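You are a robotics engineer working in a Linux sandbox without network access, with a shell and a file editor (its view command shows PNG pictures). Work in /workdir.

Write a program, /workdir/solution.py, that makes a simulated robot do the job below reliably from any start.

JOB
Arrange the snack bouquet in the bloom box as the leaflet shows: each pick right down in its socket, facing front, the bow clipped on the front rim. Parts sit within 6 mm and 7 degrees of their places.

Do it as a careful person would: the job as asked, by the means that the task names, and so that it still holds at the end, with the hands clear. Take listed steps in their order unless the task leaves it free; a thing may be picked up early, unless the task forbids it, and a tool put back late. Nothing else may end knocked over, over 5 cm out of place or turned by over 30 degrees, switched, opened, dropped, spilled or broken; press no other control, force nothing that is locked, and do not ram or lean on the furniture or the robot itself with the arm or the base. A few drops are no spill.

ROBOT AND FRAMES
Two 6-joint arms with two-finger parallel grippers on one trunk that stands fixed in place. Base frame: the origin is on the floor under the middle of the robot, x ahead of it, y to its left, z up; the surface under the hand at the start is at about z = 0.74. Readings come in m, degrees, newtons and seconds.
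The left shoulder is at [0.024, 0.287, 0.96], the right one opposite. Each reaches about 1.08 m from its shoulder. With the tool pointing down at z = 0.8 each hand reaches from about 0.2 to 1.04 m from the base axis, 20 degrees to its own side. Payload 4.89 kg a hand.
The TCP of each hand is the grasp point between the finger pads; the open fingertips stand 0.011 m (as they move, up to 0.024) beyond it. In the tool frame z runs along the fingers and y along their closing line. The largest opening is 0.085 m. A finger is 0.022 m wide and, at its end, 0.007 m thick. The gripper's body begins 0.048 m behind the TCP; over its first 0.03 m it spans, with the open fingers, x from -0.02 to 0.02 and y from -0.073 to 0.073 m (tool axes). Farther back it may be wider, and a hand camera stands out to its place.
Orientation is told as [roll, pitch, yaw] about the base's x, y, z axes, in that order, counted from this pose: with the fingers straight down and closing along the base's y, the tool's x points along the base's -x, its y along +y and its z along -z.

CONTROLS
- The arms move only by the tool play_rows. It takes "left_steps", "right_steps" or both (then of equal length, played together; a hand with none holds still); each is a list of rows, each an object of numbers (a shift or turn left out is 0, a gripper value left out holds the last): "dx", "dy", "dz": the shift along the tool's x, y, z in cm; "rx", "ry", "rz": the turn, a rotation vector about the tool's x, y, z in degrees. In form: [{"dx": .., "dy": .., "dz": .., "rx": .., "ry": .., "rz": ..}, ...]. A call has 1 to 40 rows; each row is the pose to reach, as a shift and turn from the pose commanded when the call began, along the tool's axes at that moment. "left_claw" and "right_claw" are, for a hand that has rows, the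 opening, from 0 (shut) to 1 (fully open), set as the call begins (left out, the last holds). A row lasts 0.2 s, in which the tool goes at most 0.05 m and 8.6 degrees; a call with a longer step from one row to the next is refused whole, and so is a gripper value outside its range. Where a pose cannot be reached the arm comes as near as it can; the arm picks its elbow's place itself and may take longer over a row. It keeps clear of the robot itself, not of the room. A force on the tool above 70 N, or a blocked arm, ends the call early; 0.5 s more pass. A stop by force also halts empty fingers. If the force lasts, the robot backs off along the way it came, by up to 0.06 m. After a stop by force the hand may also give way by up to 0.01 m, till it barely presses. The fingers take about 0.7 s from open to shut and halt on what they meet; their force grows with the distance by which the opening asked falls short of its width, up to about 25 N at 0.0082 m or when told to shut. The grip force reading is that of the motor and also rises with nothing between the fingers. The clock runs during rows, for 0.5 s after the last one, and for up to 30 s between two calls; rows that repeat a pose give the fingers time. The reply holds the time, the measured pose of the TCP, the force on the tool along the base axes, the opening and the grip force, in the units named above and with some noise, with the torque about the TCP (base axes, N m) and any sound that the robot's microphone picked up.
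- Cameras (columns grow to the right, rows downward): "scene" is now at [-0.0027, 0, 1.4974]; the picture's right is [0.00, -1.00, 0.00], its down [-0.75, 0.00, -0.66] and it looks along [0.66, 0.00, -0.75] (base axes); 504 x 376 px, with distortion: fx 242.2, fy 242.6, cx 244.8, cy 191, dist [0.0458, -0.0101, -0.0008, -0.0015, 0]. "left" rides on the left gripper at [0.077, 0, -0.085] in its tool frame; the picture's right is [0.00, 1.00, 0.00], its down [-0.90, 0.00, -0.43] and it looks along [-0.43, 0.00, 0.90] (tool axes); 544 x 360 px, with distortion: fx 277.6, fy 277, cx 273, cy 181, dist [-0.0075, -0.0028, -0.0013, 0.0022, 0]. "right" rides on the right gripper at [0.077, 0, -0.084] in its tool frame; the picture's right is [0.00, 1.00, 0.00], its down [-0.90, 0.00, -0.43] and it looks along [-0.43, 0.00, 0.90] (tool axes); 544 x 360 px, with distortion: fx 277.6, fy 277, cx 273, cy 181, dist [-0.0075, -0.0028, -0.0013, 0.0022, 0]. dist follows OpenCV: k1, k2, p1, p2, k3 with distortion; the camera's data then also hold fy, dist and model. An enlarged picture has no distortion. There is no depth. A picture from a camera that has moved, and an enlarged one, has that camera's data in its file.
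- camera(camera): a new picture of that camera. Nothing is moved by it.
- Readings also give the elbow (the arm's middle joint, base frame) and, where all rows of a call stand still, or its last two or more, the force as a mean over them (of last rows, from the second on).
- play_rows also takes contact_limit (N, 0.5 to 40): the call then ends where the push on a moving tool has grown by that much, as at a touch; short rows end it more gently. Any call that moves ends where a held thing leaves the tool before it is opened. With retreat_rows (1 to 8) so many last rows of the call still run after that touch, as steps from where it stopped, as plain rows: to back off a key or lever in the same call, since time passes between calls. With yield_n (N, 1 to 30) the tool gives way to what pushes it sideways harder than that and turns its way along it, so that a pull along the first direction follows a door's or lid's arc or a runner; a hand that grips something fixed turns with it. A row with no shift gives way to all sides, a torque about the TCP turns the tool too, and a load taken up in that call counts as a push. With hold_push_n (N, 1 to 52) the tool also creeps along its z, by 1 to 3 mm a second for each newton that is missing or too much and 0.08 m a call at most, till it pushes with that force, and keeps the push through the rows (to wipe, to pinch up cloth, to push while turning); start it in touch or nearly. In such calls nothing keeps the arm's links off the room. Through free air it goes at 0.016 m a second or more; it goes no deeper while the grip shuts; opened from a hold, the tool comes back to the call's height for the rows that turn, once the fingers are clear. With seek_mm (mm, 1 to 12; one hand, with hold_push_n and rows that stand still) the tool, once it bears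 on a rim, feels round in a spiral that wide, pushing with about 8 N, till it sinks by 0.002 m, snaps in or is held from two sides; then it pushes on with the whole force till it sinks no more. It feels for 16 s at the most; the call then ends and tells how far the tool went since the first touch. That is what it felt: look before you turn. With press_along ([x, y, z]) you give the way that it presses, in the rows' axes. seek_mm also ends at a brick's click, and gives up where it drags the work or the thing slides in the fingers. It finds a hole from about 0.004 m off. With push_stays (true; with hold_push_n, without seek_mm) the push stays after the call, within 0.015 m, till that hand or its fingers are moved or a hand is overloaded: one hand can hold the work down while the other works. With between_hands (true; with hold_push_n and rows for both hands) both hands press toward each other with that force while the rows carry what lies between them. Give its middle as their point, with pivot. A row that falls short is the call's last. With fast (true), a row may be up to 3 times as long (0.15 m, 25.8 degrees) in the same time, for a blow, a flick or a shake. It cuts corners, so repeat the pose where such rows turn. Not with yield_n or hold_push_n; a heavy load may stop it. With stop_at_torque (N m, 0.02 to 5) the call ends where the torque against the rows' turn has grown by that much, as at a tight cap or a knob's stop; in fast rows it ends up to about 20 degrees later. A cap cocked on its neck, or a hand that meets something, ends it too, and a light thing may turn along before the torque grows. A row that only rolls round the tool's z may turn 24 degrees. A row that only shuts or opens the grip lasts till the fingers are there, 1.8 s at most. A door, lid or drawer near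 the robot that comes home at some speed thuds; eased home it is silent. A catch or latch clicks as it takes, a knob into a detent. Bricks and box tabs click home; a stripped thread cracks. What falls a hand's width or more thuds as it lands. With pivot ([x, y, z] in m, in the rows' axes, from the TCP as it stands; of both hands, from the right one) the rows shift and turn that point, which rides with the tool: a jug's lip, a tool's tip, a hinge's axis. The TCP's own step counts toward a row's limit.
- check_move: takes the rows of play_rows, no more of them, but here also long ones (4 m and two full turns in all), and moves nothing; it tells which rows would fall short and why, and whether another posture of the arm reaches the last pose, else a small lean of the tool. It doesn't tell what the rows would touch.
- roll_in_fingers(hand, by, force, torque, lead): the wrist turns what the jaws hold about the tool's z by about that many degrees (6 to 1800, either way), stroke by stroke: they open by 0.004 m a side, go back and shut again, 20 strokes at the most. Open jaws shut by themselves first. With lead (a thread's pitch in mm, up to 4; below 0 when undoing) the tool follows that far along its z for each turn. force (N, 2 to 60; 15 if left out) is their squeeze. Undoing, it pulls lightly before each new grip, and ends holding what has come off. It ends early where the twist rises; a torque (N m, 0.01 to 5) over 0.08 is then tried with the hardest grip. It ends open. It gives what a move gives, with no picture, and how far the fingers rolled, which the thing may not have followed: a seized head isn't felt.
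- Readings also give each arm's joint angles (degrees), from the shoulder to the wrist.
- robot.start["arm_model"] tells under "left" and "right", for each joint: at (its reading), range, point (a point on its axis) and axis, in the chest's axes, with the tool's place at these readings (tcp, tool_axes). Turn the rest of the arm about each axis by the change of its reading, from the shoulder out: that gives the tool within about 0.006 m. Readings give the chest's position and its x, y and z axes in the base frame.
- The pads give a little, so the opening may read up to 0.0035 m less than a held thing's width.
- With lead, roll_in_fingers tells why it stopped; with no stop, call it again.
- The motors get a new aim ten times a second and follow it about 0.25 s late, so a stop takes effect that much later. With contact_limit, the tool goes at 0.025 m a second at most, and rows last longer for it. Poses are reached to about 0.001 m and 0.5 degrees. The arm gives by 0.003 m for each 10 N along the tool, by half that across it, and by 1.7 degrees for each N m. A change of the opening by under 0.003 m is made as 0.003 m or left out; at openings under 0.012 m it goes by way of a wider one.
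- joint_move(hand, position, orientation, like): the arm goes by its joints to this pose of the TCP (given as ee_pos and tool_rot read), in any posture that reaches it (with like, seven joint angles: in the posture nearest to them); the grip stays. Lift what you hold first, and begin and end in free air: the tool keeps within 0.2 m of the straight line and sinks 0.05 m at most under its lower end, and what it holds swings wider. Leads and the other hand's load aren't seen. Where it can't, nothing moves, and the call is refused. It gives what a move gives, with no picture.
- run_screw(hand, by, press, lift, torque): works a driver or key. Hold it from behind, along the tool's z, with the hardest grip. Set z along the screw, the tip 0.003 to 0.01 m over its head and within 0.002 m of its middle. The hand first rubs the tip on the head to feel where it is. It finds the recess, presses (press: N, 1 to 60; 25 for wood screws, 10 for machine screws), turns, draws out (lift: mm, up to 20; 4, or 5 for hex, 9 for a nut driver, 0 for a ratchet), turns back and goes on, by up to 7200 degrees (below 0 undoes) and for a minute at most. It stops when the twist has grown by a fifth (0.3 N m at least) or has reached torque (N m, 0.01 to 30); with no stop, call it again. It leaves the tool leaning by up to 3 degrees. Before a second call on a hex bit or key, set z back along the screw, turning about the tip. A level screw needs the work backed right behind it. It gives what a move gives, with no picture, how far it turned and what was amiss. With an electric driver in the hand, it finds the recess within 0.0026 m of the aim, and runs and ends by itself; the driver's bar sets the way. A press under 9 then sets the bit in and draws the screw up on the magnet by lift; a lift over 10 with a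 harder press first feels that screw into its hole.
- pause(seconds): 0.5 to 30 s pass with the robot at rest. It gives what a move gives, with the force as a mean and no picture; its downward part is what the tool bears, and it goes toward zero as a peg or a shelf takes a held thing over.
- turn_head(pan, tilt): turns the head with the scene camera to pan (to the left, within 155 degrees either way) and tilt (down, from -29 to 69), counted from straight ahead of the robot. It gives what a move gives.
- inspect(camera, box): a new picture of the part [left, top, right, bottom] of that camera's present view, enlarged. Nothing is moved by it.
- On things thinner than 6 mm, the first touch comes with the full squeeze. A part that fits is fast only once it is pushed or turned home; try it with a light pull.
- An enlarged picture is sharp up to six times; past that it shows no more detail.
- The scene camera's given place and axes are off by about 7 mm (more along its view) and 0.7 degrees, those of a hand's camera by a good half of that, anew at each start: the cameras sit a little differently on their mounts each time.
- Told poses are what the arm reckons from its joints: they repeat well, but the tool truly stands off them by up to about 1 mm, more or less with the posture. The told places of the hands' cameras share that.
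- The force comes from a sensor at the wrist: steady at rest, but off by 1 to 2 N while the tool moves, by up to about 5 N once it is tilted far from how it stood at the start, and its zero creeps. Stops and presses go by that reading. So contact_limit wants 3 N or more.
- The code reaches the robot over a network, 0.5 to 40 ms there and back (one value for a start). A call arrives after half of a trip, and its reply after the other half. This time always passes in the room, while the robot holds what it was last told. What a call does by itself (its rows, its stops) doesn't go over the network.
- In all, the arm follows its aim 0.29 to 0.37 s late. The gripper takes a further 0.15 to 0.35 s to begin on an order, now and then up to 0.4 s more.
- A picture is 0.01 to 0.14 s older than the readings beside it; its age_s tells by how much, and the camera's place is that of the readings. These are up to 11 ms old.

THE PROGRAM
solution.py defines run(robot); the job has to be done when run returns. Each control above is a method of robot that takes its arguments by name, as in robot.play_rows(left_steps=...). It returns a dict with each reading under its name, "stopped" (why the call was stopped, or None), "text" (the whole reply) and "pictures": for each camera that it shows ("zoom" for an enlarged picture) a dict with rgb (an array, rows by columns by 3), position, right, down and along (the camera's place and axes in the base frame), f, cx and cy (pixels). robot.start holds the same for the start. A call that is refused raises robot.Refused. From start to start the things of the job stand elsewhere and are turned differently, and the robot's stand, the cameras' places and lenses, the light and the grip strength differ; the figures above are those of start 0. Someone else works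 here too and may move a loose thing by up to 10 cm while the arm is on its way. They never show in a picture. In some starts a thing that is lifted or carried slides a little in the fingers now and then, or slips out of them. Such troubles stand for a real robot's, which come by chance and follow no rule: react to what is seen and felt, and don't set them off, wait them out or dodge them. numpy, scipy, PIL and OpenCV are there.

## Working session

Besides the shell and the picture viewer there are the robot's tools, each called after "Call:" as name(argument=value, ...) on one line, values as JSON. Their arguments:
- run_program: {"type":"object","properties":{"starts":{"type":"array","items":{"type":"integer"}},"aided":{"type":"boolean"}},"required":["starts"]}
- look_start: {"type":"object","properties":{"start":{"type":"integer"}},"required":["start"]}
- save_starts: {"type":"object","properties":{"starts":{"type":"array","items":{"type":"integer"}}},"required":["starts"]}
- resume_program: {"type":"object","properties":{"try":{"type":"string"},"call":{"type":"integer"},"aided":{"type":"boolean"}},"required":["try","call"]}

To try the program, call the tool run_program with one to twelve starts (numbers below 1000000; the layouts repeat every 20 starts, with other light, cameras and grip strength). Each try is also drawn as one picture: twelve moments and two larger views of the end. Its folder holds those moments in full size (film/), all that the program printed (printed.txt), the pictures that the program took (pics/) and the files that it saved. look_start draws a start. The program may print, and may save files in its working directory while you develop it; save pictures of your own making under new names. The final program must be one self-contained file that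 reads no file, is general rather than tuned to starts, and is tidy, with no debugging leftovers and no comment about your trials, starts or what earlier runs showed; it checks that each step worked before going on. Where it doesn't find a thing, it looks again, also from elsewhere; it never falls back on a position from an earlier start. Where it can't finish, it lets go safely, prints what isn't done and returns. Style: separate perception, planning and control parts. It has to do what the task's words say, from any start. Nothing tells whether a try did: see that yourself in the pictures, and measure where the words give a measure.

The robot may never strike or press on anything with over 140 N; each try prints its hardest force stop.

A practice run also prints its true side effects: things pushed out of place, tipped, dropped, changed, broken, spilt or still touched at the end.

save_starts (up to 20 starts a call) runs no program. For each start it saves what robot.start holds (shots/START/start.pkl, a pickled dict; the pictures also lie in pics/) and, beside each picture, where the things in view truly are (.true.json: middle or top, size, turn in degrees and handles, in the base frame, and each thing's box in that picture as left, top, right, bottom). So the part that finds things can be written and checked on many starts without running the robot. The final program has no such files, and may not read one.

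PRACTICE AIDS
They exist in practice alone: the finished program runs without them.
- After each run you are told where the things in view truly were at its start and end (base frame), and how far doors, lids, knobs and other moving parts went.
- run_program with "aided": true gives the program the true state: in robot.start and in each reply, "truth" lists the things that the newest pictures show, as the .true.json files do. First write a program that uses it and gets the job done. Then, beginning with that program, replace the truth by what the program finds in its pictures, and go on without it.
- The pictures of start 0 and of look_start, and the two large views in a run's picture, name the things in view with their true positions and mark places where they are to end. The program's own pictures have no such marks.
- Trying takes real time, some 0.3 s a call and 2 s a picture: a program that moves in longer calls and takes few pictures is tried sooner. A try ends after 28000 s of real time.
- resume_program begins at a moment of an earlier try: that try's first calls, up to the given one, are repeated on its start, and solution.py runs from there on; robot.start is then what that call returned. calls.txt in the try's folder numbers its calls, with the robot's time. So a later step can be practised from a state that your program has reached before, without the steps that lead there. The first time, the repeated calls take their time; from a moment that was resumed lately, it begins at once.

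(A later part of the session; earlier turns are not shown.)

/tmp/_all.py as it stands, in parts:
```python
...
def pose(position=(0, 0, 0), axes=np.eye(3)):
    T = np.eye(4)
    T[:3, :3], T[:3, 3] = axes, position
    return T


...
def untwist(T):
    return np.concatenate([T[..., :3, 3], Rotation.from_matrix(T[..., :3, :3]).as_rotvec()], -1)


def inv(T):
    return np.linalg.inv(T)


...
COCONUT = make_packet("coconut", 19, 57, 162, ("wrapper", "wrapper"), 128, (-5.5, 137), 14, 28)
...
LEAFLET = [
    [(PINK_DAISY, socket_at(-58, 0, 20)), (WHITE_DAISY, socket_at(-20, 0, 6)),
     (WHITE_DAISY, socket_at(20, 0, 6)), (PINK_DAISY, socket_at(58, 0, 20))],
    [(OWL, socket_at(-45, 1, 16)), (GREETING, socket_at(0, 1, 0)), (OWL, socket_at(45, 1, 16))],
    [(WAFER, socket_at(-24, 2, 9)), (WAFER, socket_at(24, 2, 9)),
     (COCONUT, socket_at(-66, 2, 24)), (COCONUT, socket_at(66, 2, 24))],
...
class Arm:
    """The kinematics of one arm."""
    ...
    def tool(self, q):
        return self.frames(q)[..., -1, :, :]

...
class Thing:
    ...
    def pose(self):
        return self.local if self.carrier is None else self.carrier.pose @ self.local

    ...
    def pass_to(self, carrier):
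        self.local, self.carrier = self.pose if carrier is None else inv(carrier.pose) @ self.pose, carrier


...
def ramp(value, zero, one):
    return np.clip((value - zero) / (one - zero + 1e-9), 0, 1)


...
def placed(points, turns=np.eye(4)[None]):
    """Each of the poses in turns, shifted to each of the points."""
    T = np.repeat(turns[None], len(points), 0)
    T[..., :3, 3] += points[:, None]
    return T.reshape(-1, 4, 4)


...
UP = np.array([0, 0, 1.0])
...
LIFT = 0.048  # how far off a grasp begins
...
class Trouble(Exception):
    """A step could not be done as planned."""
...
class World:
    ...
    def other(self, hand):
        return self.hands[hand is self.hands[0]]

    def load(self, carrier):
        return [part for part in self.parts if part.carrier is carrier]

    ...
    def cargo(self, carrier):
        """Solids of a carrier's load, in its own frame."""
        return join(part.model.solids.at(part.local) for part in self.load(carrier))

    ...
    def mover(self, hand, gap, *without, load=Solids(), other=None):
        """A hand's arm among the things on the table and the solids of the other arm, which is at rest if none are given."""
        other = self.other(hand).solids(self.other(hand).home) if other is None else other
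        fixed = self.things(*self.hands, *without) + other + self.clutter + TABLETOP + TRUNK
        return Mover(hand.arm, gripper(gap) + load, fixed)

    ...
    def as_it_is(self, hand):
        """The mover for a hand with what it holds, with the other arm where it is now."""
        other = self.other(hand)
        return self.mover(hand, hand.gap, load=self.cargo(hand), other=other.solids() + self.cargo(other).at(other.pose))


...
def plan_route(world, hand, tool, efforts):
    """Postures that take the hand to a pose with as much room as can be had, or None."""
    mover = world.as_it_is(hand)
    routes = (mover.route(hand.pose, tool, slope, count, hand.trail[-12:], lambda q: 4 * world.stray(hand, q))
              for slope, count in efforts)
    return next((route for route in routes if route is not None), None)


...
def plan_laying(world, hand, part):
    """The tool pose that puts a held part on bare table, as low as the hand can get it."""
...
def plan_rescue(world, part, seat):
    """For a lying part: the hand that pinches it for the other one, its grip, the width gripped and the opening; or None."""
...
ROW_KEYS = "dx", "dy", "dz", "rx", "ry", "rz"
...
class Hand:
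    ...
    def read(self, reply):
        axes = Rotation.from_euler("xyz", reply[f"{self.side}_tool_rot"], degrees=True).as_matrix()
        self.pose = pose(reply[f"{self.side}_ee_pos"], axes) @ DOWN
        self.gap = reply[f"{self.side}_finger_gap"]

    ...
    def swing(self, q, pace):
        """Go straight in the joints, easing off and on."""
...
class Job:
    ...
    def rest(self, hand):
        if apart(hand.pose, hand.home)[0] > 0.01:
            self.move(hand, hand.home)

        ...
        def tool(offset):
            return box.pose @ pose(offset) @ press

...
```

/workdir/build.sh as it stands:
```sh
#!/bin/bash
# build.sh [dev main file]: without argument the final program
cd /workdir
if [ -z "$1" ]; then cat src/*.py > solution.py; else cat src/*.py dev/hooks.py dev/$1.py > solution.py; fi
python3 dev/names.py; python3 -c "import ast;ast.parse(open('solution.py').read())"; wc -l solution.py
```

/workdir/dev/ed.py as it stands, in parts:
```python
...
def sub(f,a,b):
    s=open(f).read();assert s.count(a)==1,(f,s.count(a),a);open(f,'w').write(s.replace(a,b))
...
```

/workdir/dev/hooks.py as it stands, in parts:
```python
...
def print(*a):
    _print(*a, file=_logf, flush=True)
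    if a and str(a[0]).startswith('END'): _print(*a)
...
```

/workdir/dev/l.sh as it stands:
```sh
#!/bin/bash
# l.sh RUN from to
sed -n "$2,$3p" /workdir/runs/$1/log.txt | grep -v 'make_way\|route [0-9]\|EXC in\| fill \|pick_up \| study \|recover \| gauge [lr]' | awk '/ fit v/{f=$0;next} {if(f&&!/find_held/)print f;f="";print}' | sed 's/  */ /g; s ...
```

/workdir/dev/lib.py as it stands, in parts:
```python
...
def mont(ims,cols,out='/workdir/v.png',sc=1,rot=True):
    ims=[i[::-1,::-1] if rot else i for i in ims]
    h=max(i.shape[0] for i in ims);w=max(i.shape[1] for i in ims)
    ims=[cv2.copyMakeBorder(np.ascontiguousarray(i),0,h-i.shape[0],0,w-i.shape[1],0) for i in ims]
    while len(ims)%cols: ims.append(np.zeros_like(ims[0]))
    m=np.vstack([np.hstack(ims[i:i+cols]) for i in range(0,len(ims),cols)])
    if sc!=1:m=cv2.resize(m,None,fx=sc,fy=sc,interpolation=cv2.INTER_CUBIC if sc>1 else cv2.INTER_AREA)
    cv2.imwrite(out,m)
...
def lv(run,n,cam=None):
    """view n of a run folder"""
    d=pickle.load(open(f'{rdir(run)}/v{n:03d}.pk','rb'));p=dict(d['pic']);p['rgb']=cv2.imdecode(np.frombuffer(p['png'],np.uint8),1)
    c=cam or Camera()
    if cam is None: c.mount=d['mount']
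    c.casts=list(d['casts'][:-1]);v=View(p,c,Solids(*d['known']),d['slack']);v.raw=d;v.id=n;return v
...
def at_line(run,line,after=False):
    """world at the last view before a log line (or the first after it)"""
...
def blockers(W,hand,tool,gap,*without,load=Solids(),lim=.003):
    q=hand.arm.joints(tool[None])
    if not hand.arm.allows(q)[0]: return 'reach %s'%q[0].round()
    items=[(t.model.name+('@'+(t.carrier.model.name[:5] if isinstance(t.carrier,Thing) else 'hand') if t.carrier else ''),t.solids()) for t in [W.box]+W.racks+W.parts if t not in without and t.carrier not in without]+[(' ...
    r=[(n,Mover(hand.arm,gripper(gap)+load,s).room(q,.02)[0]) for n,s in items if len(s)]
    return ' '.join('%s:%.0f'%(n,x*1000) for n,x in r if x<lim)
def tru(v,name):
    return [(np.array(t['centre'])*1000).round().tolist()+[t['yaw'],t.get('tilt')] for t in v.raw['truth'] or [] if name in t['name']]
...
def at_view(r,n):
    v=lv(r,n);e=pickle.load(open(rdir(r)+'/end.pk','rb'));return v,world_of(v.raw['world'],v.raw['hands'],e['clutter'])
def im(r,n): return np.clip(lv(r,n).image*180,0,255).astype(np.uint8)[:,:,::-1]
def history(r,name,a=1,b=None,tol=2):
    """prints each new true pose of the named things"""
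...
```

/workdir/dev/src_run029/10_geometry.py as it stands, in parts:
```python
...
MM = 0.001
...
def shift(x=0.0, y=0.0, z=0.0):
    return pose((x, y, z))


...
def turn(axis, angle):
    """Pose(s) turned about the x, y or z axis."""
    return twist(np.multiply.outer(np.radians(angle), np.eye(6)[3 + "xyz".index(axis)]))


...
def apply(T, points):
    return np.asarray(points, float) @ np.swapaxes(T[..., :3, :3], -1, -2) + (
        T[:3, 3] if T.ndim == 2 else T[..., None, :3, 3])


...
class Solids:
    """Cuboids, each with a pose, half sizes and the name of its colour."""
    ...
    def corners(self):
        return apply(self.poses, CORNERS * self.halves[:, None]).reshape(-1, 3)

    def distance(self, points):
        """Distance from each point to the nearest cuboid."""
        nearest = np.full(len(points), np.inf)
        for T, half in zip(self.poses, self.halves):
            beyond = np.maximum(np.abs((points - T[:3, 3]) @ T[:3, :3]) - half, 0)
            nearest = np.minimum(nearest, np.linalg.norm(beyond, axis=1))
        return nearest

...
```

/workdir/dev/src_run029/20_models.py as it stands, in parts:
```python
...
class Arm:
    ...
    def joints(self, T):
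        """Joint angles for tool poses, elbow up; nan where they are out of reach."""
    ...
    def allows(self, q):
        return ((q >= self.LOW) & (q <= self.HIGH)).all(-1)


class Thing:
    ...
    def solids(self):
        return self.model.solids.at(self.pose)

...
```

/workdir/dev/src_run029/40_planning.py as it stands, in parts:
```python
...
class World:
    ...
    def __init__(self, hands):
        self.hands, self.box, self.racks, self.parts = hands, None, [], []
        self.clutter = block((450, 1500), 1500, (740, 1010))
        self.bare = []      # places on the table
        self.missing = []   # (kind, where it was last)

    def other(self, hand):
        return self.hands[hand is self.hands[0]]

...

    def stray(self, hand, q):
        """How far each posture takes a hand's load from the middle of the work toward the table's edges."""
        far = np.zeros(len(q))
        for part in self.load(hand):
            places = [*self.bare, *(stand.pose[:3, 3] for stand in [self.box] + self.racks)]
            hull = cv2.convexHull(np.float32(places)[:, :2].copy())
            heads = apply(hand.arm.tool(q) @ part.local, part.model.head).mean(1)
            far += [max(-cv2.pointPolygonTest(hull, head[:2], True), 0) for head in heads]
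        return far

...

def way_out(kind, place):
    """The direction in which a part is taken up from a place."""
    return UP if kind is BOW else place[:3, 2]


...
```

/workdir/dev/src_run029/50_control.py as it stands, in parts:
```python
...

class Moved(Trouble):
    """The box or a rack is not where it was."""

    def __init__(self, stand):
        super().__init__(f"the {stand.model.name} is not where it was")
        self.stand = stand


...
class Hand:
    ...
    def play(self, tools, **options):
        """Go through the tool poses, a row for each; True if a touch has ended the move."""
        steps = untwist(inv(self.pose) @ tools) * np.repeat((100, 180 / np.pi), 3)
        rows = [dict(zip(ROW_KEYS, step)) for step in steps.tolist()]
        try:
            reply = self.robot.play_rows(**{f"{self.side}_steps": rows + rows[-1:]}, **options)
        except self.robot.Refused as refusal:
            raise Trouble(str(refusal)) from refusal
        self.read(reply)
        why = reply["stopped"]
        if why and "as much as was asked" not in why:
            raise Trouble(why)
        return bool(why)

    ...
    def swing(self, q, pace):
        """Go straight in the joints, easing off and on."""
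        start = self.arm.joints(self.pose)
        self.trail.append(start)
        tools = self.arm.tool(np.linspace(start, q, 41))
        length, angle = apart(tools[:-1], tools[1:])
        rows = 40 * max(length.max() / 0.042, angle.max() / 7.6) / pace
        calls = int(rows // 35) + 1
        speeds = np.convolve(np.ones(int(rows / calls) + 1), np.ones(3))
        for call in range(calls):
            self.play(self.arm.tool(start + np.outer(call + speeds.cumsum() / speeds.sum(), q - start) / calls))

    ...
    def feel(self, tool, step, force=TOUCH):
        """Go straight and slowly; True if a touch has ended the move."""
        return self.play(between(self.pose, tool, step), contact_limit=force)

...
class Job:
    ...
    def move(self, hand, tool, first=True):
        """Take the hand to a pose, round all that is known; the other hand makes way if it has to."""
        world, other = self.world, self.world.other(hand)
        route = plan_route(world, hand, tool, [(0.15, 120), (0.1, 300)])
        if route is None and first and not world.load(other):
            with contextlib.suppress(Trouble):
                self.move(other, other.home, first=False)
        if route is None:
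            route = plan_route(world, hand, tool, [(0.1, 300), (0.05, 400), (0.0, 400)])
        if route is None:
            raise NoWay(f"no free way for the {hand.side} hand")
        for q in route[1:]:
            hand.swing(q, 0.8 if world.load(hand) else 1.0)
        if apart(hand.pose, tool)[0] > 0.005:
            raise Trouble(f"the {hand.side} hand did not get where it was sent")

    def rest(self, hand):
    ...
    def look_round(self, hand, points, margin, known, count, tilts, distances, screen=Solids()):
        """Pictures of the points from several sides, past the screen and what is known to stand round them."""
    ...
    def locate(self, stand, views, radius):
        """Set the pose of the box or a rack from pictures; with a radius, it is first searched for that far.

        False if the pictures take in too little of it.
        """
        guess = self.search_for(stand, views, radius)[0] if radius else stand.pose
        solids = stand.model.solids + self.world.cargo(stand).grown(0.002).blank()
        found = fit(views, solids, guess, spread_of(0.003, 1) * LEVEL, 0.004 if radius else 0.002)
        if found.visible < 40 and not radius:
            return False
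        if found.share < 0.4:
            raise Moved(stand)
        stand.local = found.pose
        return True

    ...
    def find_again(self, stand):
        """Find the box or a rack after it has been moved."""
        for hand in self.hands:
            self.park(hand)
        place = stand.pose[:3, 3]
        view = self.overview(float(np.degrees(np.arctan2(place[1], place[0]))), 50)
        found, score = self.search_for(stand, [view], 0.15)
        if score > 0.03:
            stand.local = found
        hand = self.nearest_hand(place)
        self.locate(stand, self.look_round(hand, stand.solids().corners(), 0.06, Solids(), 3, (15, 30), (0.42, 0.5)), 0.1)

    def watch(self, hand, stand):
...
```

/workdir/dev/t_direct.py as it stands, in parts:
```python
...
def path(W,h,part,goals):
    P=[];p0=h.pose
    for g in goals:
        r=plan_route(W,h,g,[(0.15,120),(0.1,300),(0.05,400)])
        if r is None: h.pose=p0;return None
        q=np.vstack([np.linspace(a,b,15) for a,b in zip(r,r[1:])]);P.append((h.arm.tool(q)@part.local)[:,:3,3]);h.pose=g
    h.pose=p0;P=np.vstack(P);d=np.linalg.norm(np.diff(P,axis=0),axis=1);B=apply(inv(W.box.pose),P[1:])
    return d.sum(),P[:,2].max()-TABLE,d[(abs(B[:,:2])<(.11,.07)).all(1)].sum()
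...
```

```bash
cd /workdir && dev/l.sh 029_start78 208 300 130 | awk '!s[substr($0,7)]++' | head -70; echo ...; dev/l.sh 029_start78 418 440 130; cat > /tmp/a.py <<'E'
exec(open('/workdir/dev/lib.py').read())
r='029_start78'
history(r,'bloom box'); history(r,'owl',60,140)
E
python3 /tmp/a.py
```

```text
 764 gauge moved [-0.72 1.22 0.17] [ 0.03 -0.09 -3.02] gap 1.1
 775 fit v85-85 -> Fit([585.2 -69.17 740. ] -89.0 sh 0.84 n 404) 
 778 DROP owl <[573. -11. 874.] -88>
Trouble: injected drop.
 782 closed left 0.0 21.2 [0.4, 0.5, 1.5]
 782 lose owl
 805 presence v86-88 owl -> 0.127 
 805 find_standing v86-88 owl -> 
 805 hunt owl
 821 find_loose v89-91 owl -> (<[567. 11. 818.] -170> 0.467) 
 846 find_loose v92-94 owl -> (<[566. 11. 817.] -173> 0.648) 
 846 fit v92-94 -> Fit([565.14 12.2 814.89] -171.9 sh 0.90 n 263) 
 846 take right owl
 861 fit v95-95 -> Fit([ 628.19 -334.24 740. ] -90.7 sh 0.78 n 193) 
 873 closed right 1.1 18.6 [0.4, -0.6, -0.1]
 876 set_in right owl
 898 find_held v96-98 owl -> <[ 439. -105. 803.] -30> 
 898 gauge moved [-0.69 0.44 3.35] [-0.07 -0.41 -0.02] gap 1.1
 914 fit v100-100 -> Fit([585.98 -69.65 740. ] -88.5 sh 0.75 n 307) 
 920 force [ 0.5 -0.3 0.7]
 928 force [-0.2 0.2 3.6]
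 932 touch, left [-1.9 -0.26 12.48] F [0.2, -0.3, 1.3] gap 0.0011
 935 touch, left [-2. -0.17 11.69] F [-0.1, -0.2, 0.5] gap 0.0011
 940 take right greeting
 947 fit v101-101 -> Fit([ 627.83 -333.38 740. ] -90.7 sh 0.91 n 209) 
 958 closed right 4.0 22.3 [0.1, -0.5, 0.5]
 961 set_in right greeting
 978 find_held v102-104 greeting -> <[439. -71. 841.] -30> 
 978 gauge moved [ 0.67 -0.65 0.06] [-0.33 -0.45 -0.75] gap 4.0
 992 fit v106-106 -> Fit([585.41 -69.13 740. ] -88.6 sh 0.83 n 384) 
 998 force [ 0.7 -1.1 -0.2]
 1006 force [ 0. -1.9 4.8]
 1010 touch, left [-1.15 -0.22 8.15] F [-0.2, -1.6, 2.3] gap 0.004
 1034 find_loose v107-109 owl -> (<[565. 14. 817.] -173> 0.604) 
 1034 fit v107-109 -> Fit([565.62 14.29 814.21] -171.3 sh 0.89 n 254) 
 1034 plan_rescue owl -> 
 1034 plan_drag owl -> 
Trouble: no way to pick up the owl where it lies.
 1058 find_loose v110-112 owl -> (<[565. 14. 816.] -172> 0.608) 
 1058 fit v110-112 -> Fit([565.46 14.24 814.03] -171.1 sh 0.89 n 253) 
...
 1419 force [ 0. -0.2 2.8]
 1423 touch, left [ 0.38 0.43 10.26] F [0.2, 0.2, 0.5] gap 0.0108
 1428 take left wafer
 1439 fit v151-151 -> Fit([612.49 164.54 740. ] -89.6 sh 0.77 n 119) 
 1450 closed left 10.8 25.9 [-0.1, -0.3, 1.0]
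 1453 STOP stopped in row 13 (left hand): the held thing left the tool; the commanded pose is now the measured one
Trouble: stopped in row 13 (left hand): the held thing left the tool; the commanded pose is now the measured one.
 1455 SOUND thud, thud, thud
 1455 closed left 0.0 20.8 [0.0, -0.2, 0.4]
 1455 lose wafer
 1471 presence v152-154 wafer -> 0.125 
 1471 find_standing v152-154 wafer -> 
 1471 hunt wafer
 1483 find_loose v155-157 wafer -> (<[517. 253. 910.] 135> 0.034) 
v1 t8 bloom bo [585, -68, 774, -88, 0]
v60 t527 owl pick [718, -286, 828, -91, 0]
v60 t527 owl pick [586, 29, 820, -176, 54]
v72 t639 owl pick [586, 44, 798, 173, 126]
v79 t719 owl pick [442, -123, 882, 180, 60]
v82 t760 owl pick [442, -69, 870, -150, 0]
v85 t775 owl pick [568, 10, 957, -85, 16]
v86 t795 owl pick [554, 76, 786, -171, 115]
v96 t890 owl pick [438, -105, 872, -30, 0]
v99 t910 owl pick [569, 8, 956, -89, 16]
v100 t914 owl pick [570, 8, 891, -88, 16]
v101 t947 owl pick [570, -4, 847, -88, 16]
```

```bash
cd /workdir && cat > /tmp/a.py <<'E'
exec(open('/workdir/dev/lib.py').read())
r='029_start78'
mont([im(r,n) for n in (107,108,109,151,152,155)],3,sc=0.8)
v,W=at_view(r,151)
print([(p.model.name,(p.pose[:3,3]*1000).round()) for p in W.load(W.racks[1])])
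print([(t['name'],t['centre'],t.get('size')) for t in lv(r,1).raw['truth'] if 'pick' not in t['name']])
E
python3 /tmp/a.py; ls runs/029_start78 | grep -v '^v[0-9]' ; sed -n 424,432p runs/029_start78/log.txt | cut -c1-150
```

```text
[('coconut', array([521., 212., 756.])), ('money', array([641., 213., 756.])), ('money', array([701., 213., 756.])), ('coconut', array([522., 116., 756.])), ('wafer', array([582., 116., 756.])), ('money', array([642., 117., 756.]))]
[('bloom box', [0.585, -0.068, 0.774], [0.19, 0.112, 0.068]), ('clip-on bow', [0.53, -0.284, 0.786], [0.057, 0.021, 0.033])]
calls.txt
end.pk
film
film.png
log.txt
pics
printed.txt
solution.py
 1439 c577    fit v151-151 -> Fit([612.49 164.54 740.  ] -89.6 sh 0.77 n 119) 
 1450 c581    closed left 10.8 25.9 [-0.1, -0.3, 1.0]
 1453 c582    STOP stopped in row 13 (left hand): the held thing left the tool; the commanded pose is now the measured one
 1453 c582    EXC in take Trouble stopped in row 13 (left hand): the held thing left the tool; the commanded pose is now the measured one
 1453 c582   EXC in fill Trouble stopped in row 13 (left hand): the held thing left the tool; the commanded pose is now the measured one
Trouble: stopped in row 13 (left hand): the held thing left the tool; the commanded pose is now the measured one.
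 1455 c583  SOUND thud, thud, thud
 1455 c583  closed left 0.0 20.8 [0.0, -0.2, 0.4]
 1455 c583  lose wafer
```

View /workdir/v.png

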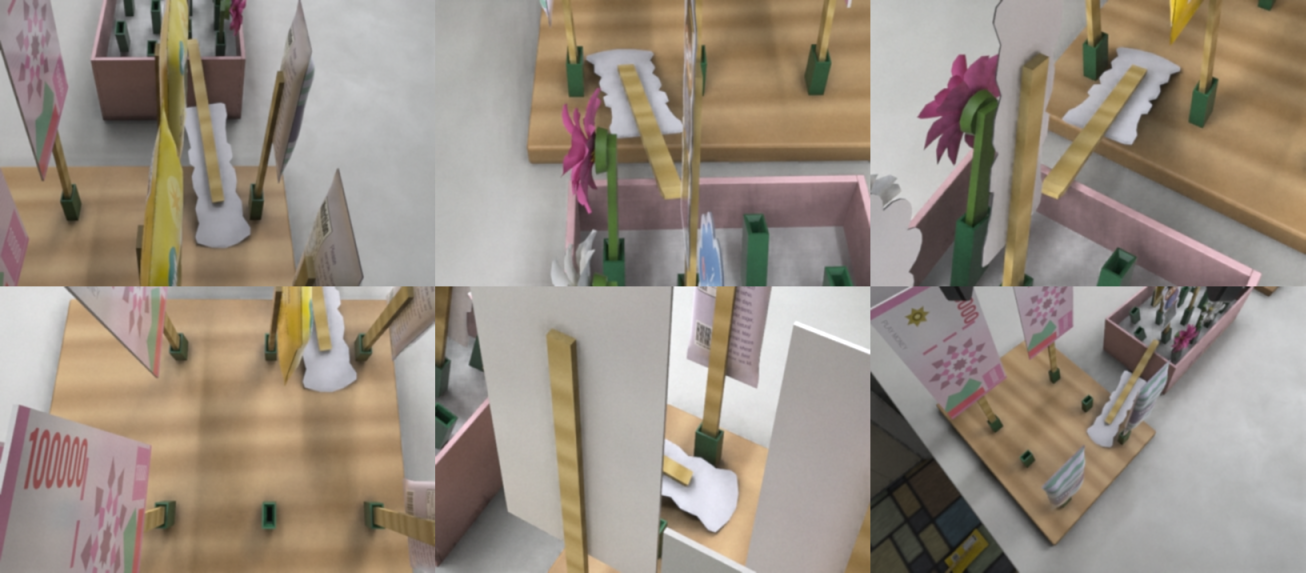

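```bash
cd /workdir && cat > /tmp/a.py <<'E'
exec(open('/workdir/dev/lib.py').read())
r='029_start79'
v,W=at_view(r,130)
print(tru(v,'coconut'))
part=[p for p in W.parts if p.model is COCONUT and not p.carrier and p.pose[2,3]>.85][0]
print(part.pose.round(3), apply(part.pose,(0,-.004,.081))*1000)
seat=[s for k,s in LEAFLET[2] if k is COCONUT][0]
h,grip,w,o=plan_rescue(W,part,seat);print(h.side,grip[:3,3]*1000)
h.pose=part.pose@grip;h.gap=.0076;part.pass_to(h);print(h.pose.round(2))
for z in (0,.01,.02,.03,.048):
    print(z,blockers(W,h,h.pose@shift(z=-z),h.gap,part,load=W.cargo(h),lim=.02))
h.pose=h.pose@shift(z=-LIFT)
v2=lv(r,131);goal=v2.raw['hands']['left'][0];print(goal.round(2))
route=plan_route(W,h,goal,[(0.15,120),(0.1,300)]);print(len(route))
for a,b in zip(route,route[1:]):
    for q in np.linspace(a,b,9):
        T=h.arm.tool(q);print((T[:3,3]*1000).round(),blockers(W,h,T,h.gap,part,load=W.cargo(h),lim=.02))
E
python3 /tmp/a.py; sed -n 522,535p runs/029_start79/calls.txt; grep -n 'def gaps' -A28 src/10_geometry.py
```

```text
[[351.0, 287.0, 759.0, -115.0, 90], [458.0, 194.0, 850.0, -122.0, 138]]
[[-0.46 -0.58  0.68  0.4 ]
 [-0.76  0.65  0.04  0.19]
 [-0.47 -0.49 -0.74  0.91]
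 [ 0.    0.    0.    1.  ]] [457.3  194.83 849.19]
right [-8.1  -8.54  7.43]
[[-0.95 -0.06 -0.3   0.41]
 [-0.06  1.   -0.02  0.19]
 [ 0.3  -0.   -0.95  0.91]
 [ 0.    0.    0.    1.  ]]
0 bloom box:-2 pink daisy@bloom:1 owl@bloom:1 wafer@bloom:9
0.01 bloom box:-1 pink daisy@bloom:-1 owl@bloom:-5 wafer@bloom:16
0.02 bloom box:1 pink daisy@bloom:1 owl@bloom:-11 white daisy@bloom:15 wafer@bloom:10
0.03 bloom box:6 pink daisy@bloom:1 owl@bloom:-18 white daisy@bloom:7 wafer@bloom:4
0.048 pink daisy@bloom:-1 owl@bloom:-26 white daisy@bloom:-1 wafer@bloom:-4
[[-0.58  0.8  -0.15  0.35]
 [ 0.32  0.06 -0.95  0.14]
 [-0.75 -0.6  -0.29  0.85]
 [ 0.    0.    0.    1.  ]]
522 1326.6 s play_rows
523 1329.9 s play_rows
524 1329.9 s inspect
525 1335.6 s play_rows
526 1337.7 s play_rows
527 1341.7 s play_rows
528 1347.4 s play_rows
529 1348.9 s play_rows
530 1356.0 s play_rows
531 1356.0 s inspect
532 1362.1 s play_rows
533 1364.9 s play_rows
534 1366.6 s play_rows
535 1366.6 s inspect
150:def gaps(poses, halves, fixed, limit):
151-    """Least gap, up to limit, from moving cuboids (states x cuboids) to fixed ones, for each state.
152-
153-    Thick moving cuboids are an arm's links, and count as rounded.
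154-    """
155-    least = np.full(len(poses), float(limit))
156-    radius = np.where(halves.min(1) > 0.035, halves.min(1), 0)
157-    reach = np.einsum("smij,mj->smi", np.abs(poses[..., :3, :3]), halves) + limit
158-    low, high = poses[..., :3, 3] - reach, poses[..., :3, 3] + reach
159-    size = np.einsum("nij,nj->ni", np.abs(fixed.poses[:, :3, :3]), fixed.halves)
160-    fixed_low, fixed_high = fixed.poses[:, :3, 3] - size, fixed.poses[:, :3, 3] + size
161-    m, n = np.nonzero(((low.min(0)[:, None] < fixed_high) & (high.max(0)[:, None] > fixed_low)).all(2))
162-    s, k = np.nonzero(((low[:, m] < fixed_high[n]) & (high[:, m] > fixed_low[n])).all(2))
163-    if len(s):
164-        A, B = poses[s, m[k]], fixed.poses[n[k]]
165-        a, b = np.swapaxes(A[:, :3, :3], 1, 2), np.swapaxes(B[:, :3, :3], 1, 2)
166-        axes = np.concatenate([a, b, unit(np.cross(a[:, :, None], b[:, None]).reshape(-1, 9, 3))], 1)
167-        spread = (np.abs(axes @ A[:, :3, :3]) @ (halves - radius[:, None])[m[k], :, None] + radius[m[k], None, None]
168-                  + np.abs(axes @ B[:, :3, :3]) @ fixed.halves[n[k], :, None])
169-        gap = (np.abs(axes @ (A - B)[:, :3, 3:]) - spread)[..., 0]
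170-        np.minimum.at(least, s, np.where(axes.any(2), gap, -np.inf).max(1))
171-    return leastTraceback (most recent call last):
  File "/tmp/a.py", line 14, in <module>
    route=plan_route(W,h,goal,[(0.15,120),(0.1,300)]);print(len(route))
                                                            ~~~^^^^^^^
TypeError: object of type 'NoneType' has no len()
```

```bash
cd /workdir && cat > /tmp/e.py <<'E'
import sys; sys.path.insert(0,'/workdir/dev')
from ed import *
sub(L,'''        self.missing = []   # (kind, where it was last)
''','''        self.missing = []   # (kind, where it was last)
        self.fallen = []    # those of them that have not been looked for yet
        self.doubted = []   # the box and the racks, if they may have been moved
''')
sub(L,'''    def stray(self, hand, q):''','''    def stands_at(self, part):
        """Those of the box and the racks that a part is in, or lies close to."""
        points = apply(part.pose, np.vstack([part.model.foot, part.model.head]))
        return [stand for stand in [self.box] + self.racks if stand.solids().distance(points).min() < 0.015]

    def stray(self, hand, q):''')
sub(L,'''def way_out(kind, place):''','''def plan_exit(world, hand, liked):
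    """The end of the straight way on which a hand and its load get into the open most freely, by choice the liked one."""
    ways = (turn("z", np.arange(0, 360, 30))[:, None] @ turn("y", np.array([20, 40, 60, 80])))[..., :3, 2].reshape(-1, 3)
    ways = np.vstack([liked, UP, ways, *(np.outer((-1, 1), part.pose[:3, 2]) for part in world.load(hand))])
    lengths = np.arange(1, 21) * LIFT / 8
    tools = placed((ways[:, None] * lengths[:, None]).reshape(-1, 3), hand.pose[None])
    q = hand.arm.joints(tools)
    room = np.where(hand.arm.allows(q), world.as_it_is(hand).room(np.nan_to_num(q), 0.012), -1).reshape(len(ways), -1)
    cost = (np.cumsum((np.maximum(0.002 - room, 0) / 0.004) ** 2, 1) + 6 * ramp(room, 0.012, 0) + 15 * lengths
            - (ways @ liked)[:, None] + np.where(lengths < LIFT - MM, np.inf, 0))
    return tools[cost.argmin()]


def way_out(kind, place):''')
sub(C,'''class Moved(Trouble):
    """The box or a rack is not where it was."""

    def __init__(self, stand):
        super().__init__(f"the {stand.model.name} is not where it was")
        self.stand = stand
''','''class Bump(Trouble):
    """A hand has met something where the way was thought to be free."""
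''')
sub(C,'''        if why and "as much as was asked" not in why:
            raise Trouble(why)
''','''        if why and "as much as was asked" not in why:
            raise Trouble(why) if "left the tool" in why else Bump(why)
''')
sub(C,'''        """Go straight in the joints, easing off and on."""''','''        """Go straight in the joints, easing off and on, and never fast downward."""''')
sub(C,'''        rows = 40 * max(length.max() / 0.042, angle.max() / 7.6) / pace
''','''        rows = 40 * max(length.max() / 0.042 / pace, angle.max() / 7.6 / pace, -np.diff(tools[:, 2, 3]).min() / 0.02)
''')
sub(C,'''        world, other = self.world, self.world.other(hand)
        route = plan_route(''','''        world, other = self.world, self.world.other(hand)
        for force in (6, 10):
            if world.as_it_is(hand).room(hand.arm.joints(hand.pose[None]), 0)[0] < -0.003:
                self.ease_out(hand, UP, force)
        route = plan_route(''')
sub(C,'''            raise Trouble(f"the {hand.side} hand did not get where it was sent")
''','''            raise Bump(f"the {hand.side} hand did not get where it was sent")

    def ease_out(self, hand, liked, force):
        hand.feel(plan_exit(self.world, hand, liked), 3.5 * MM, force)
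''')
sub(C,'''            raise Moved(stand)
''','''            self.world.doubted = list(dict.fromkeys(self.world.doubted + [stand]))
            raise Trouble(f"the {stand.model.name} is not where it was")
''')
sub(C,'''        self.locate(stand, self.look_round(hand, stand.solids().corners(), 0.06, Solids(), 3, (15, 30), (0.42, 0.5)), 0.1)
''','''        self.locate(stand, self.look_round(hand, stand.solids().corners(), 0.06, Solids(), 3, (15, 30), (0.42, 0.5)), 0.1)
''')
E
grep -n 'class Thing' -A24 src/20_models.py; grep -n 'def placed' -A8 src/10_geometry.py; grep -n 'def between' -A10 src/10_geometry.py; grep -h 'STOP' runs/0[12]*/log.txt | sed 's/.*hand): //; s/;.*//; s/(the readings.*//' | sort | uniq -c | sort -rn | head -30; grep -c 'did not get where' runs/02[5-9]*/log.txt | grep -v ':0'; tail -8 src/50_control.py
```

```text
237:class Thing:
238-    """A model at its place: on the table, or riding on a carrier (a rack, the box or a hand)."""
239-
240-    def __init__(self, model, local, carrier=None):
241-        self.model, self.local, self.carrier = model, local, carrier
242-        self.misses = 0       # how often the fingers have missed it, or it has missed its seat
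243-        self.pinched = False  # it is held in a way that does not take it to its seat
244-        self.home = False     # it has been pushed right down in its seat
245-        self.checked = False  # and has been seen there afterwards
246-
247-    @property
248-    def pose(self):
249-        return self.local if self.carrier is None else self.carrier.pose @ self.local
250-
251-    def solids(self):
252-        return self.model.solids.at(self.pose)
253-
254-    def pass_to(self, carrier):
255-        self.local, self.carrier = self.pose if carrier is None else inv(carrier.pose) @ self.pose, carrier
72:def between(A, B, step=0.01, angle=3.0, most=39):
73-    """Poses on the straight way from A (left out) to B."""
74-    length, swing = apart(A, B)
75-    n = min(int(np.ceil(max(length / step, swing / angle, 1))), most)
76-    return A @ twist(untwist(inv(A) @ B) * np.linspace(1 / n, 1, n)[:, None])
77-
78-
79-class Solids:
80-    """Cuboids, each with a pose, half sizes and the name of its colour."""
81-
82-    def __init__(self, poses=(), halves=(), colours=()):
     58 the held thing left the tool
      1 the force on the tool passed its limit at 90 N 
      1 the force on the tool passed its limit at 88 N 
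      1 the force on the tool passed its limit at 76 N 
      1 the force on the tool passed its limit at 70 N 
      1 the force on the tool passed its limit at 152 N 
      1 the force on the tool passed its limit at 100 N 
      1 the arm was blocked (forearm on something outside)
runs/025_start18/log.txt:4
runs/026_start40/log.txt:4
runs/028_start64/log.txt:30
runs/029_start79/log.txt:46


def run(robot):
    job = Job(robot)
    try:
        job.arrange()
    finally:
        job.finish()
```

```bash
cd /workdir && grep -n -B7 'Trouble: .*did not get where' runs/028_start64/log.txt | grep -v 'EXC in\|make_way' | cut -c1-130 | head -40; grep -n -B6 'Trouble: .*did not get where' runs/025_start18/log.txt runs/026_start40/log.txt | cut -c1-150; sed -n 245,253p runs/029_start79/log.txt | cut -c1-150; sed -n 165,235p src/20_models.py
```

```text
120-  532 c219   hand_over left pink daisy
123-Trouble: no way to pass the pink daisy from hand to hand.
124-  534 c220  closed left 3.5 34.9 [-1.1, -0.5, 0.4]
125-  534 c220  lay_down left pink daisy
127:Trouble: the left hand did not get where it was sent.
128-  541 c223  closed left 3.5 34.8 [0.5, 0.0, -0.2]
129-  541 c223  lay_down left pink daisy
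131:Trouble: the left hand did not get where it was sent.
132-  543 c225  closed left 3.5 34.7 [0.7, 0.1, 0.2]
133-  543 c225  lay_down left pink daisy
135:Trouble: the left hand did not get where it was sent.
--
144-  547 c228   hand_over left pink daisy
147-Trouble: no way to pass the pink daisy from hand to hand.
148-  549 c229  closed left 3.5 34.9 [0.5, 0.0, -0.1]
149-  549 c229  lay_down left pink daisy
151:Trouble: the left hand did not get where it was sent.
152-  552 c231  closed left 3.5 34.8 [0.5, 0.1, 0.1]
153-  552 c231  lay_down left pink daisy
155:Trouble: the left hand did not get where it was sent.
156-  554 c233  closed left 3.5 35.0 [0.5, -0.1, -0.1]
157-  554 c233  lay_down left pink daisy
159:Trouble: the left hand did not get where it was sent.
--
168-  558 c236   hand_over left pink daisy
171-Trouble: no way to pass the pink daisy from hand to hand.
172-  560 c237  closed left 3.5 34.9 [0.5, 0.1, 0.0]
173-  560 c237  lay_down left pink daisy
175:Trouble: the left hand did not get where it was sent.
176-  562 c239  closed left 3.5 35.0 [0.6, 0.2, 0.1]
177-  562 c239  lay_down left pink daisy
179:Trouble: the left hand did not get where it was sent.
180-  565 c241  closed left 3.5 34.7 [0.3, 0.1, -0.1]
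181-  565 c241  lay_down left pink daisy
183:Trouble: the left hand did not get where it was sent.
--
192-  569 c244   hand_over left pink daisy
195-Trouble: no way to pass the pink daisy from hand to hand.
196-  571 c245  closed left 3.5 34.5 [0.2, 0.2, 0.0]
197-  571 c245  lay_down left pink daisy
runs/025_start18/log.txt-205-  842 c338   set_in right pink daisy
runs/025_start18/log.txt-206-  847 c340    gauge right pink daisy
runs/025_start18/log.txt-207-  847 c340     route 5 0.15 0.0s [30. 30.]
runs/025_start18/log.txt-208-  859 c344     EXC in gauge Trouble the left hand did not get where it was sent
runs/025_start18/log.txt-209-  859 c344    EXC in set_in Trouble the left hand did not get where it was sent
runs/025_start18/log.txt-210-  859 c344   EXC in fill Trouble the left hand did not get where it was sent
runs/025_start18/log.txt:211:Trouble: the left hand did not get where it was sent.
--
runs/026_start40/log.txt-699- 2962 c1158     closed right 0.0 25.8 [-1.3, 0.0, -0.5]
runs/026_start40/log.txt-700- 2979 c1161     touch, left [ 5.5   0.27 13.87] F [0.2, 1.2, 2.3] gap 0.0
runs/026_start40/log.txt-701- 2988 c1164    study pink daisy pink daisy
runs/026_start40/log.txt-702- 2994 c1165     EXC in study Trouble the right hand did not get where it was sent
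runs/026_start40/log.txt-703- 2994 c1165    EXC in pick_up Trouble the right hand did not get where it was sent
runs/026_start40/log.txt-704- 2994 c1165   EXC in fill Trouble the right hand did not get where it was sent
runs/026_start40/log.txt:705:Trouble: the right hand did not get where it was sent.
  927 c368    force [-0.2  0.7  0.8]
  935 c370    force [-0.9  0.6  5.5]
  939 c371    touch, left [ 1.71  0.95 12.23] F [-0.7, 0.9, 2.9] gap 0.0011
  942 c372    touch, left [ 1.81  0.79 12.25] F [-0.2, 1.0, 2.1] gap 0.0011
  947 c374  audit 
  947 c374   make_way_for left
  955 c375    EXC in make_way_for Trouble the right hand did not get where it was sent
  955 c375   EXC in audit Trouble the right hand did not get where it was sent
Trouble: the right hand did not get where it was sent.

def link(start, end, width, thickness):
    """A bar between two points of the tool's y-z plane."""
    dy, dz = np.subtract(end, start)
    bar = block(width, thickness, (0, np.hypot(dy, dz) + thickness))
    return bar.at(shift(0, start[0] * MM, start[1] * MM) @ turn("x", np.degrees(np.arctan2(-dy, dz))))


def gripper(gap):
    pad, tip = gap / MM / 2, fingertip(gap) / MM
    knuckle = np.interp(pad, (0, 15, 42.5), (56, 61, 65)), np.interp(pad, (0, 15, 42.5), (-62, -69, -85))
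    finger = (block(11, (pad, pad + 7), (tip - 8, tip)) + block(11, (pad, pad + 11), (tip - 22, tip - 8))
              + block(12, (pad, pad + 15), (tip - 48, tip - 22)) + link(knuckle, (pad + 22, tip - 46), 14, 7)
              + link((12.7, -77), (pad + 7.7, tip - 46), 19.5, 6) + link((31, -88), knuckle, 14, 8))
    numb = (block(42, 42, (-304, -76)) + block((-55, -30), 18, (-121, -84))
            + block((66, 100), 15, (-116, -82)) + block((37, 70), 8, (-130, -100)))
    return finger + finger.at(turn("z", 180)) + block(20, 44, (-101, -48)) + numb.grown(NUMB)


def jaws(gap):
    """The space between the pads."""
    return block(9, gap / MM / 2, fingertip(gap) / MM - np.array([35, 1]))


class Arm:
    """The kinematics of one arm."""
    UPPER, LOWER, INSET, WRIST, HAND = 0.425, 0.392, 0.134, 0.1, 0.242
    LOW, HIGH = np.array([-120, -45, 14, -50, 20, -171]), np.array([120, 105, 156, 215, 160, 171])

    def __init__(self, side):
        self.sign = 1 if side == "left" else -1
        self.base = shift(0.06, 0.42 * self.sign, 0.96)
        inward = -self.sign
        self.links = (block(62, (70 * inward, 205 * inward), (-62, 487)) + block(42, (-35 * inward, 49 * inward), (-50, 434))
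                      + block(42, (-56 * inward, 168 * inward), 42) + block((-52, 152), 42, 42)).grown(NUMB)

    def frames(self, q):
        """Poses of the four links and of the tool."""
        q, g = np.moveaxis(q, -1, 0), self.sign
        upper = self.base @ turn("z", -g * q[0]) @ turn("y", q[1])
        lower = upper @ shift(z=self.UPPER) @ turn("y", q[2])
        first = lower @ shift(z=self.LOWER) @ turn("y", -q[3])
        second = first @ shift(y=-g * self.INSET)
        tool = second @ shift(self.WRIST) @ turn("x", g * (q[4] - 90)) @ turn("z", g * q[5]) @ DOWN @ shift(z=self.HAND)
        return np.stack([upper, lower, first, second, tool], -3)

    def tool(self, q):
        return self.frames(q)[..., -1, :, :]

    def joints(self, T):
        """Joint angles for tool poses, elbow up; nan where they are out of reach."""
        g, x, z = self.sign, T[..., :3, 0], T[..., :3, 2]
        wrist = T[..., :3, 3] - self.HAND * z - self.base[:3, 3]
        with np.errstate(invalid="ignore"):
            heading = (np.arctan2(wrist[..., 1], wrist[..., 0])
                       + g * np.arcsin(self.INSET / np.hypot(wrist[..., 0], wrist[..., 1])))
            c, s = np.cos(heading), np.sin(heading)
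            pitch = np.arctan2(-z[..., 0] * c - z[..., 1] * s, -z[..., 2])
            w = np.stack([np.cos(pitch) * c, np.cos(pitch) * s, -np.sin(pitch)], -1)
            wrist = wrist - self.WRIST * w
            u, v = wrist[..., 0] * c + wrist[..., 1] * s, wrist[..., 2]
            stretch = (u * u + v * v - self.UPPER ** 2 - self.LOWER ** 2) / (2 * self.UPPER * self.LOWER)
            elbow = np.arccos(stretch - np.clip(stretch - 1, 0, 0.05))
            shoulder = np.arctan2(u, v) - np.arctan2(self.LOWER * np.sin(elbow), self.UPPER + self.LOWER * np.cos(elbow))
            sway = np.arccos(g * (z[..., 0] * s - z[..., 1] * c))
            roll = np.arctan2(g * (x * np.cross(z, w)).sum(-1), -(x * w).sum(-1))
        return np.degrees(np.stack([-g * heading, shoulder, elbow, shoulder + elbow - pitch, sway, roll], -1))

    def allows(self, q):
        return ((q >= self.LOW) & (q <= self.HIGH)).all(-1)
```

```bash
cd /workdir && dev/l.sh 028_start64 100 124 130; echo ...; dev/l.sh 028_start64 196 235 130 | head -24; cat > /tmp/a.py <<'E'
exec(open('/workdir/dev/lib.py').read())
r='028_start64'
W=at_line(r,125);print(W.n)
for h in W.hands: print(h.side,(h.pose[:3,3]*1000).round(),h.arm.joints(h.pose).round())
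h=W.hands[0];part=W.load(h)[0]
T=plan_laying(W,h,part);print(T.round(2),h.arm.joints(pose(UP*LIFT)@T).round())
print(blockers(W,h,pose(UP*LIFT)@T,h.gap,part,lim=.02))
W=at_line(r,125,True)
for h in W.hands: print(h.side,(h.pose[:3,3]*1000).round(),h.arm.joints(h.pose).round())
W=at_line('029_start79',250)
for h in W.hands: print(h.side,(h.pose[:3,3]*1000).round(),h.arm.joints(h.pose).round(),h.arm.joints(h.home).round())
E
python3 /tmp/a.py
```

```text
 465 find_loose v53-55 pink daisy -> (<[ 741. -194. 772.] -144> 0.442) 
 465 fit v53-55 -> Fit([ 740.88 -195.84 769.47] -145.9 sh 0.83 n 266) 
 465 plan_rescue pink daisy -> (left <[-2. 12. 27.] 97> 0.008 0.022) 
 465 pinch pink daisy left
 487 presence v56-56 pink daisy -> 1.000 
 495 closed left 3.5 34.9 [-0.7, -0.3, 0.1]
 499 hand_over left pink daisy
 530 find_held v57-59 pink daisy -> <[544. 36. 846.] 8> 
 530 gauge moved [-1.15 -4.35 -1.56] [-4.04 1.12 7.76] gap 3.5
Trouble: the pink daisy has slid too far in the fingers.
 532 closed left 3.5 35.0 [-0.8, -0.6, 0.6]
 532 hand_over left pink daisy
Trouble: no way to pass the pink daisy from hand to hand.
 534 closed left 3.5 34.9 [-1.1, -0.5, 0.4]
...
 571 closed left 3.5 34.5 [0.2, 0.2, 0.0]
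 571 lay_down left pink daisy
Trouble: the left hand did not get where it was sent.
 573 closed left 3.5 34.7 [0.5, 0.2, -0.2]
 573 lay_down left pink daisy
Trouble: the left hand did not get where it was sent.
 576 closed left 3.5 34.1 [0.4, 0.3, -0.1]
 576 lay_down left pink daisy
Trouble: the left hand did not get where it was sent.
 578 closed left 3.5 34.7 [0.5, 0.1, -0.1]
 578 lay_down left pink daisy
Trouble: the left hand did not get where it was sent.
 581 closed left 3.5 34.9 [0.6, 0.1, 0.2]
 581 lay_down left pink daisy
Trouble: the left hand did not get where it was sent.
 583 closed left 3.5 35.2 [0.4, 0.2, -0.2]
 583 lay_down left pink daisy
Trouble: the left hand did not get where it was sent.
 586 closed left 3.5 34.5 [0.4, 0.1, -0.1]
 586 audit 
 594 fit v60-62 -> Fit([745.23 78.88 740. ] -84.6 sh 0.89 n 1221) 
 594 presence v60-62 white daisy -> 0.924 
 594 presence v60-62 pink daisy -> 0.925 
 594 presence v60-62 white daisy -> 1.000 
59
left [543.  36. 879.] [ 15.  21. 117. 154.  64. -65.]
right [ 624.   49. 1023.] [  27.   57.   19.   49.   84. -169.]
[[-0.06  0.99  0.11  0.54]
 [ 0.87  0.    0.5   0.08]
 [ 0.5   0.13 -0.86  0.77]
 [ 0.    0.    0.    1.  ]] [ 33.  35.  97. 120. 119. -52.]

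left [546.  83. 819.] [ 33.  38.  90. 108. 118. -54.]
right [ 765.   11. 1044.] [  17.   51.   31.   78.   73. -104.]
left [ 398.  619. 1121.] [-51. -17. 107.  91.  90. -50.] [-50. -17. 107.  91.  90. -50.]
right [482. 211. 981.] [  49.   38.   63.  102.   98. -102.] [-50. -17. 107.  91.  90. -50.]
```

```bash
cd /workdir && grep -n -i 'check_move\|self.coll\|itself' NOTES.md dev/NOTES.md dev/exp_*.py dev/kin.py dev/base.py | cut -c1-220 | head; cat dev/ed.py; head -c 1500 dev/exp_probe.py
```

```text
G,M,P,L,C=['/workdir/src/%s.py'%n for n in('10_geometry','20_models','30_perception','40_planning','50_control')]
H='/workdir/dev/hooks.py'
def sub(f,a,b):
    s=open(f).read();assert s.count(a)==1,(f,s.count(a),a);open(f,'w').write(s.replace(a,b))
def swap(f,start,end,new):
    s=open(f).read();a=s.index(start);b=s.index(end,a+1) if end else len(s);open(f,'w').write(s[:a]+new+s[b:])
def go(job):
    W=job.world;hand=job.hands[1] if abs(job.hands[1].pose[1,3])<.4 else job.hands[0]
    seat=W.box.pose@LEAFLET[-1][0][1]
    def tool(y,z,lean,x=0): 
        Ts=np.array([seat@shift(x,y,z)@turn('x',lean)@shift(y=.011)@turn('z',90+s)@DOWN@shift(z=-fingertip(0)) for s in (0,180)])
        return Ts[np.argmin(Ts[:,2,0]*-1*0+ (Ts[:,:3,0]@seat[:3,1]))]
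    hand.line(pose(UP*.02)@hand.pose);hand.fingers(0)
    hand.line(tool(-.02,.02,40))
    for x,y in ((0,-20),(0,-16),(0,-12),(0,-8),(0,-4),(0,-1),(0,2),(.018,-12),(.018,-8)):
        hand.line(tool(y*MM,.008,40,x));f0=hand.force()
        r=hand.feel(tool(y*MM,-.025,40,x),MM,5);m=untwist(inv(tool(y*MM,0,40,x))@hand.pose)
        _print(x,y,r,'z',((hand.pose-tool(y*MM,0,40,x))[:3,3]@seat[:3,:3]*1000).round(1),(hand.force()-f0)@seat[:3,:3])
        hand.line(tool(y*MM,.008,40,x))
    hand.line(tool(-.002,.008,40));hand.feel(tool(-.002,-.01,40),MM,5);T=hand.pose;f0=hand.force()
    for d in (2,4,6):
        hand.play((pose(UP*-.002)@hand.pose)[None]);_print('cmd',d,((hand.pose-T)[:3,3]@seat[:3,:3]*1000).round(1),(hand.force()-f0)@seat[:3,:3])
    hand.line(tool(-.02,.02,40))
```

```bash
cd /workdir && cat > dev/main_check.py <<'E'
def run(robot):
    job = Job(robot); rng = np.random.default_rng(1); out = []
    for h in job.hands: job.rest(h)
    h = job.hands[0]
    h.swing(np.array([0., 5, 95, 100, 90, 0]), 1)
    W = job.world; W.clutter = Solids(); mover = W.as_it_is(h)
    def check(qs):
        tools = h.arm.tool(np.array(qs)); steps = untwist(inv(h.pose) @ tools) * np.repeat((100, 180 / np.pi), 3)
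        t = time.time()
        try: r = robot.check_move(left_steps=[dict(zip(ROW_KEYS, s)) for s in steps.tolist()])
        except robot.Refused as e: return str(e)
        return r
    q0 = h.arm.joints(h.pose)
    r = check(np.linspace(q0, [33, 35, 97, 120, 119, -52], 9)[1:]); _print({k: v for k, v in r.items() if k != 'pictures'})
    t0 = time.time()
    while len(out) < 700:
        q = rng.uniform(Arm.LOW, Arm.HIGH); T = h.arm.tool(q); p = T[:3, 3]
        if not (0.22 < p[0] < 0.95 and -0.4 < p[1] < 0.65 and 0.76 < p[2] < 1.25 and T[2, 2] < 0.1) or mover.room(q[None], .01)[0] < .005: continue
        r = check(np.linspace(q0, q, 13)[1:]); out.append((q, r if isinstance(r, str) else r['text']))
        pickle.dump((q0, out), open('checks.pk', 'wb'))
    _print(time.time() - t0)
E
./build.sh main_check
```

```text
unused Spy
unused zlib
unused Spy
unused _run
2192 solution.py
```

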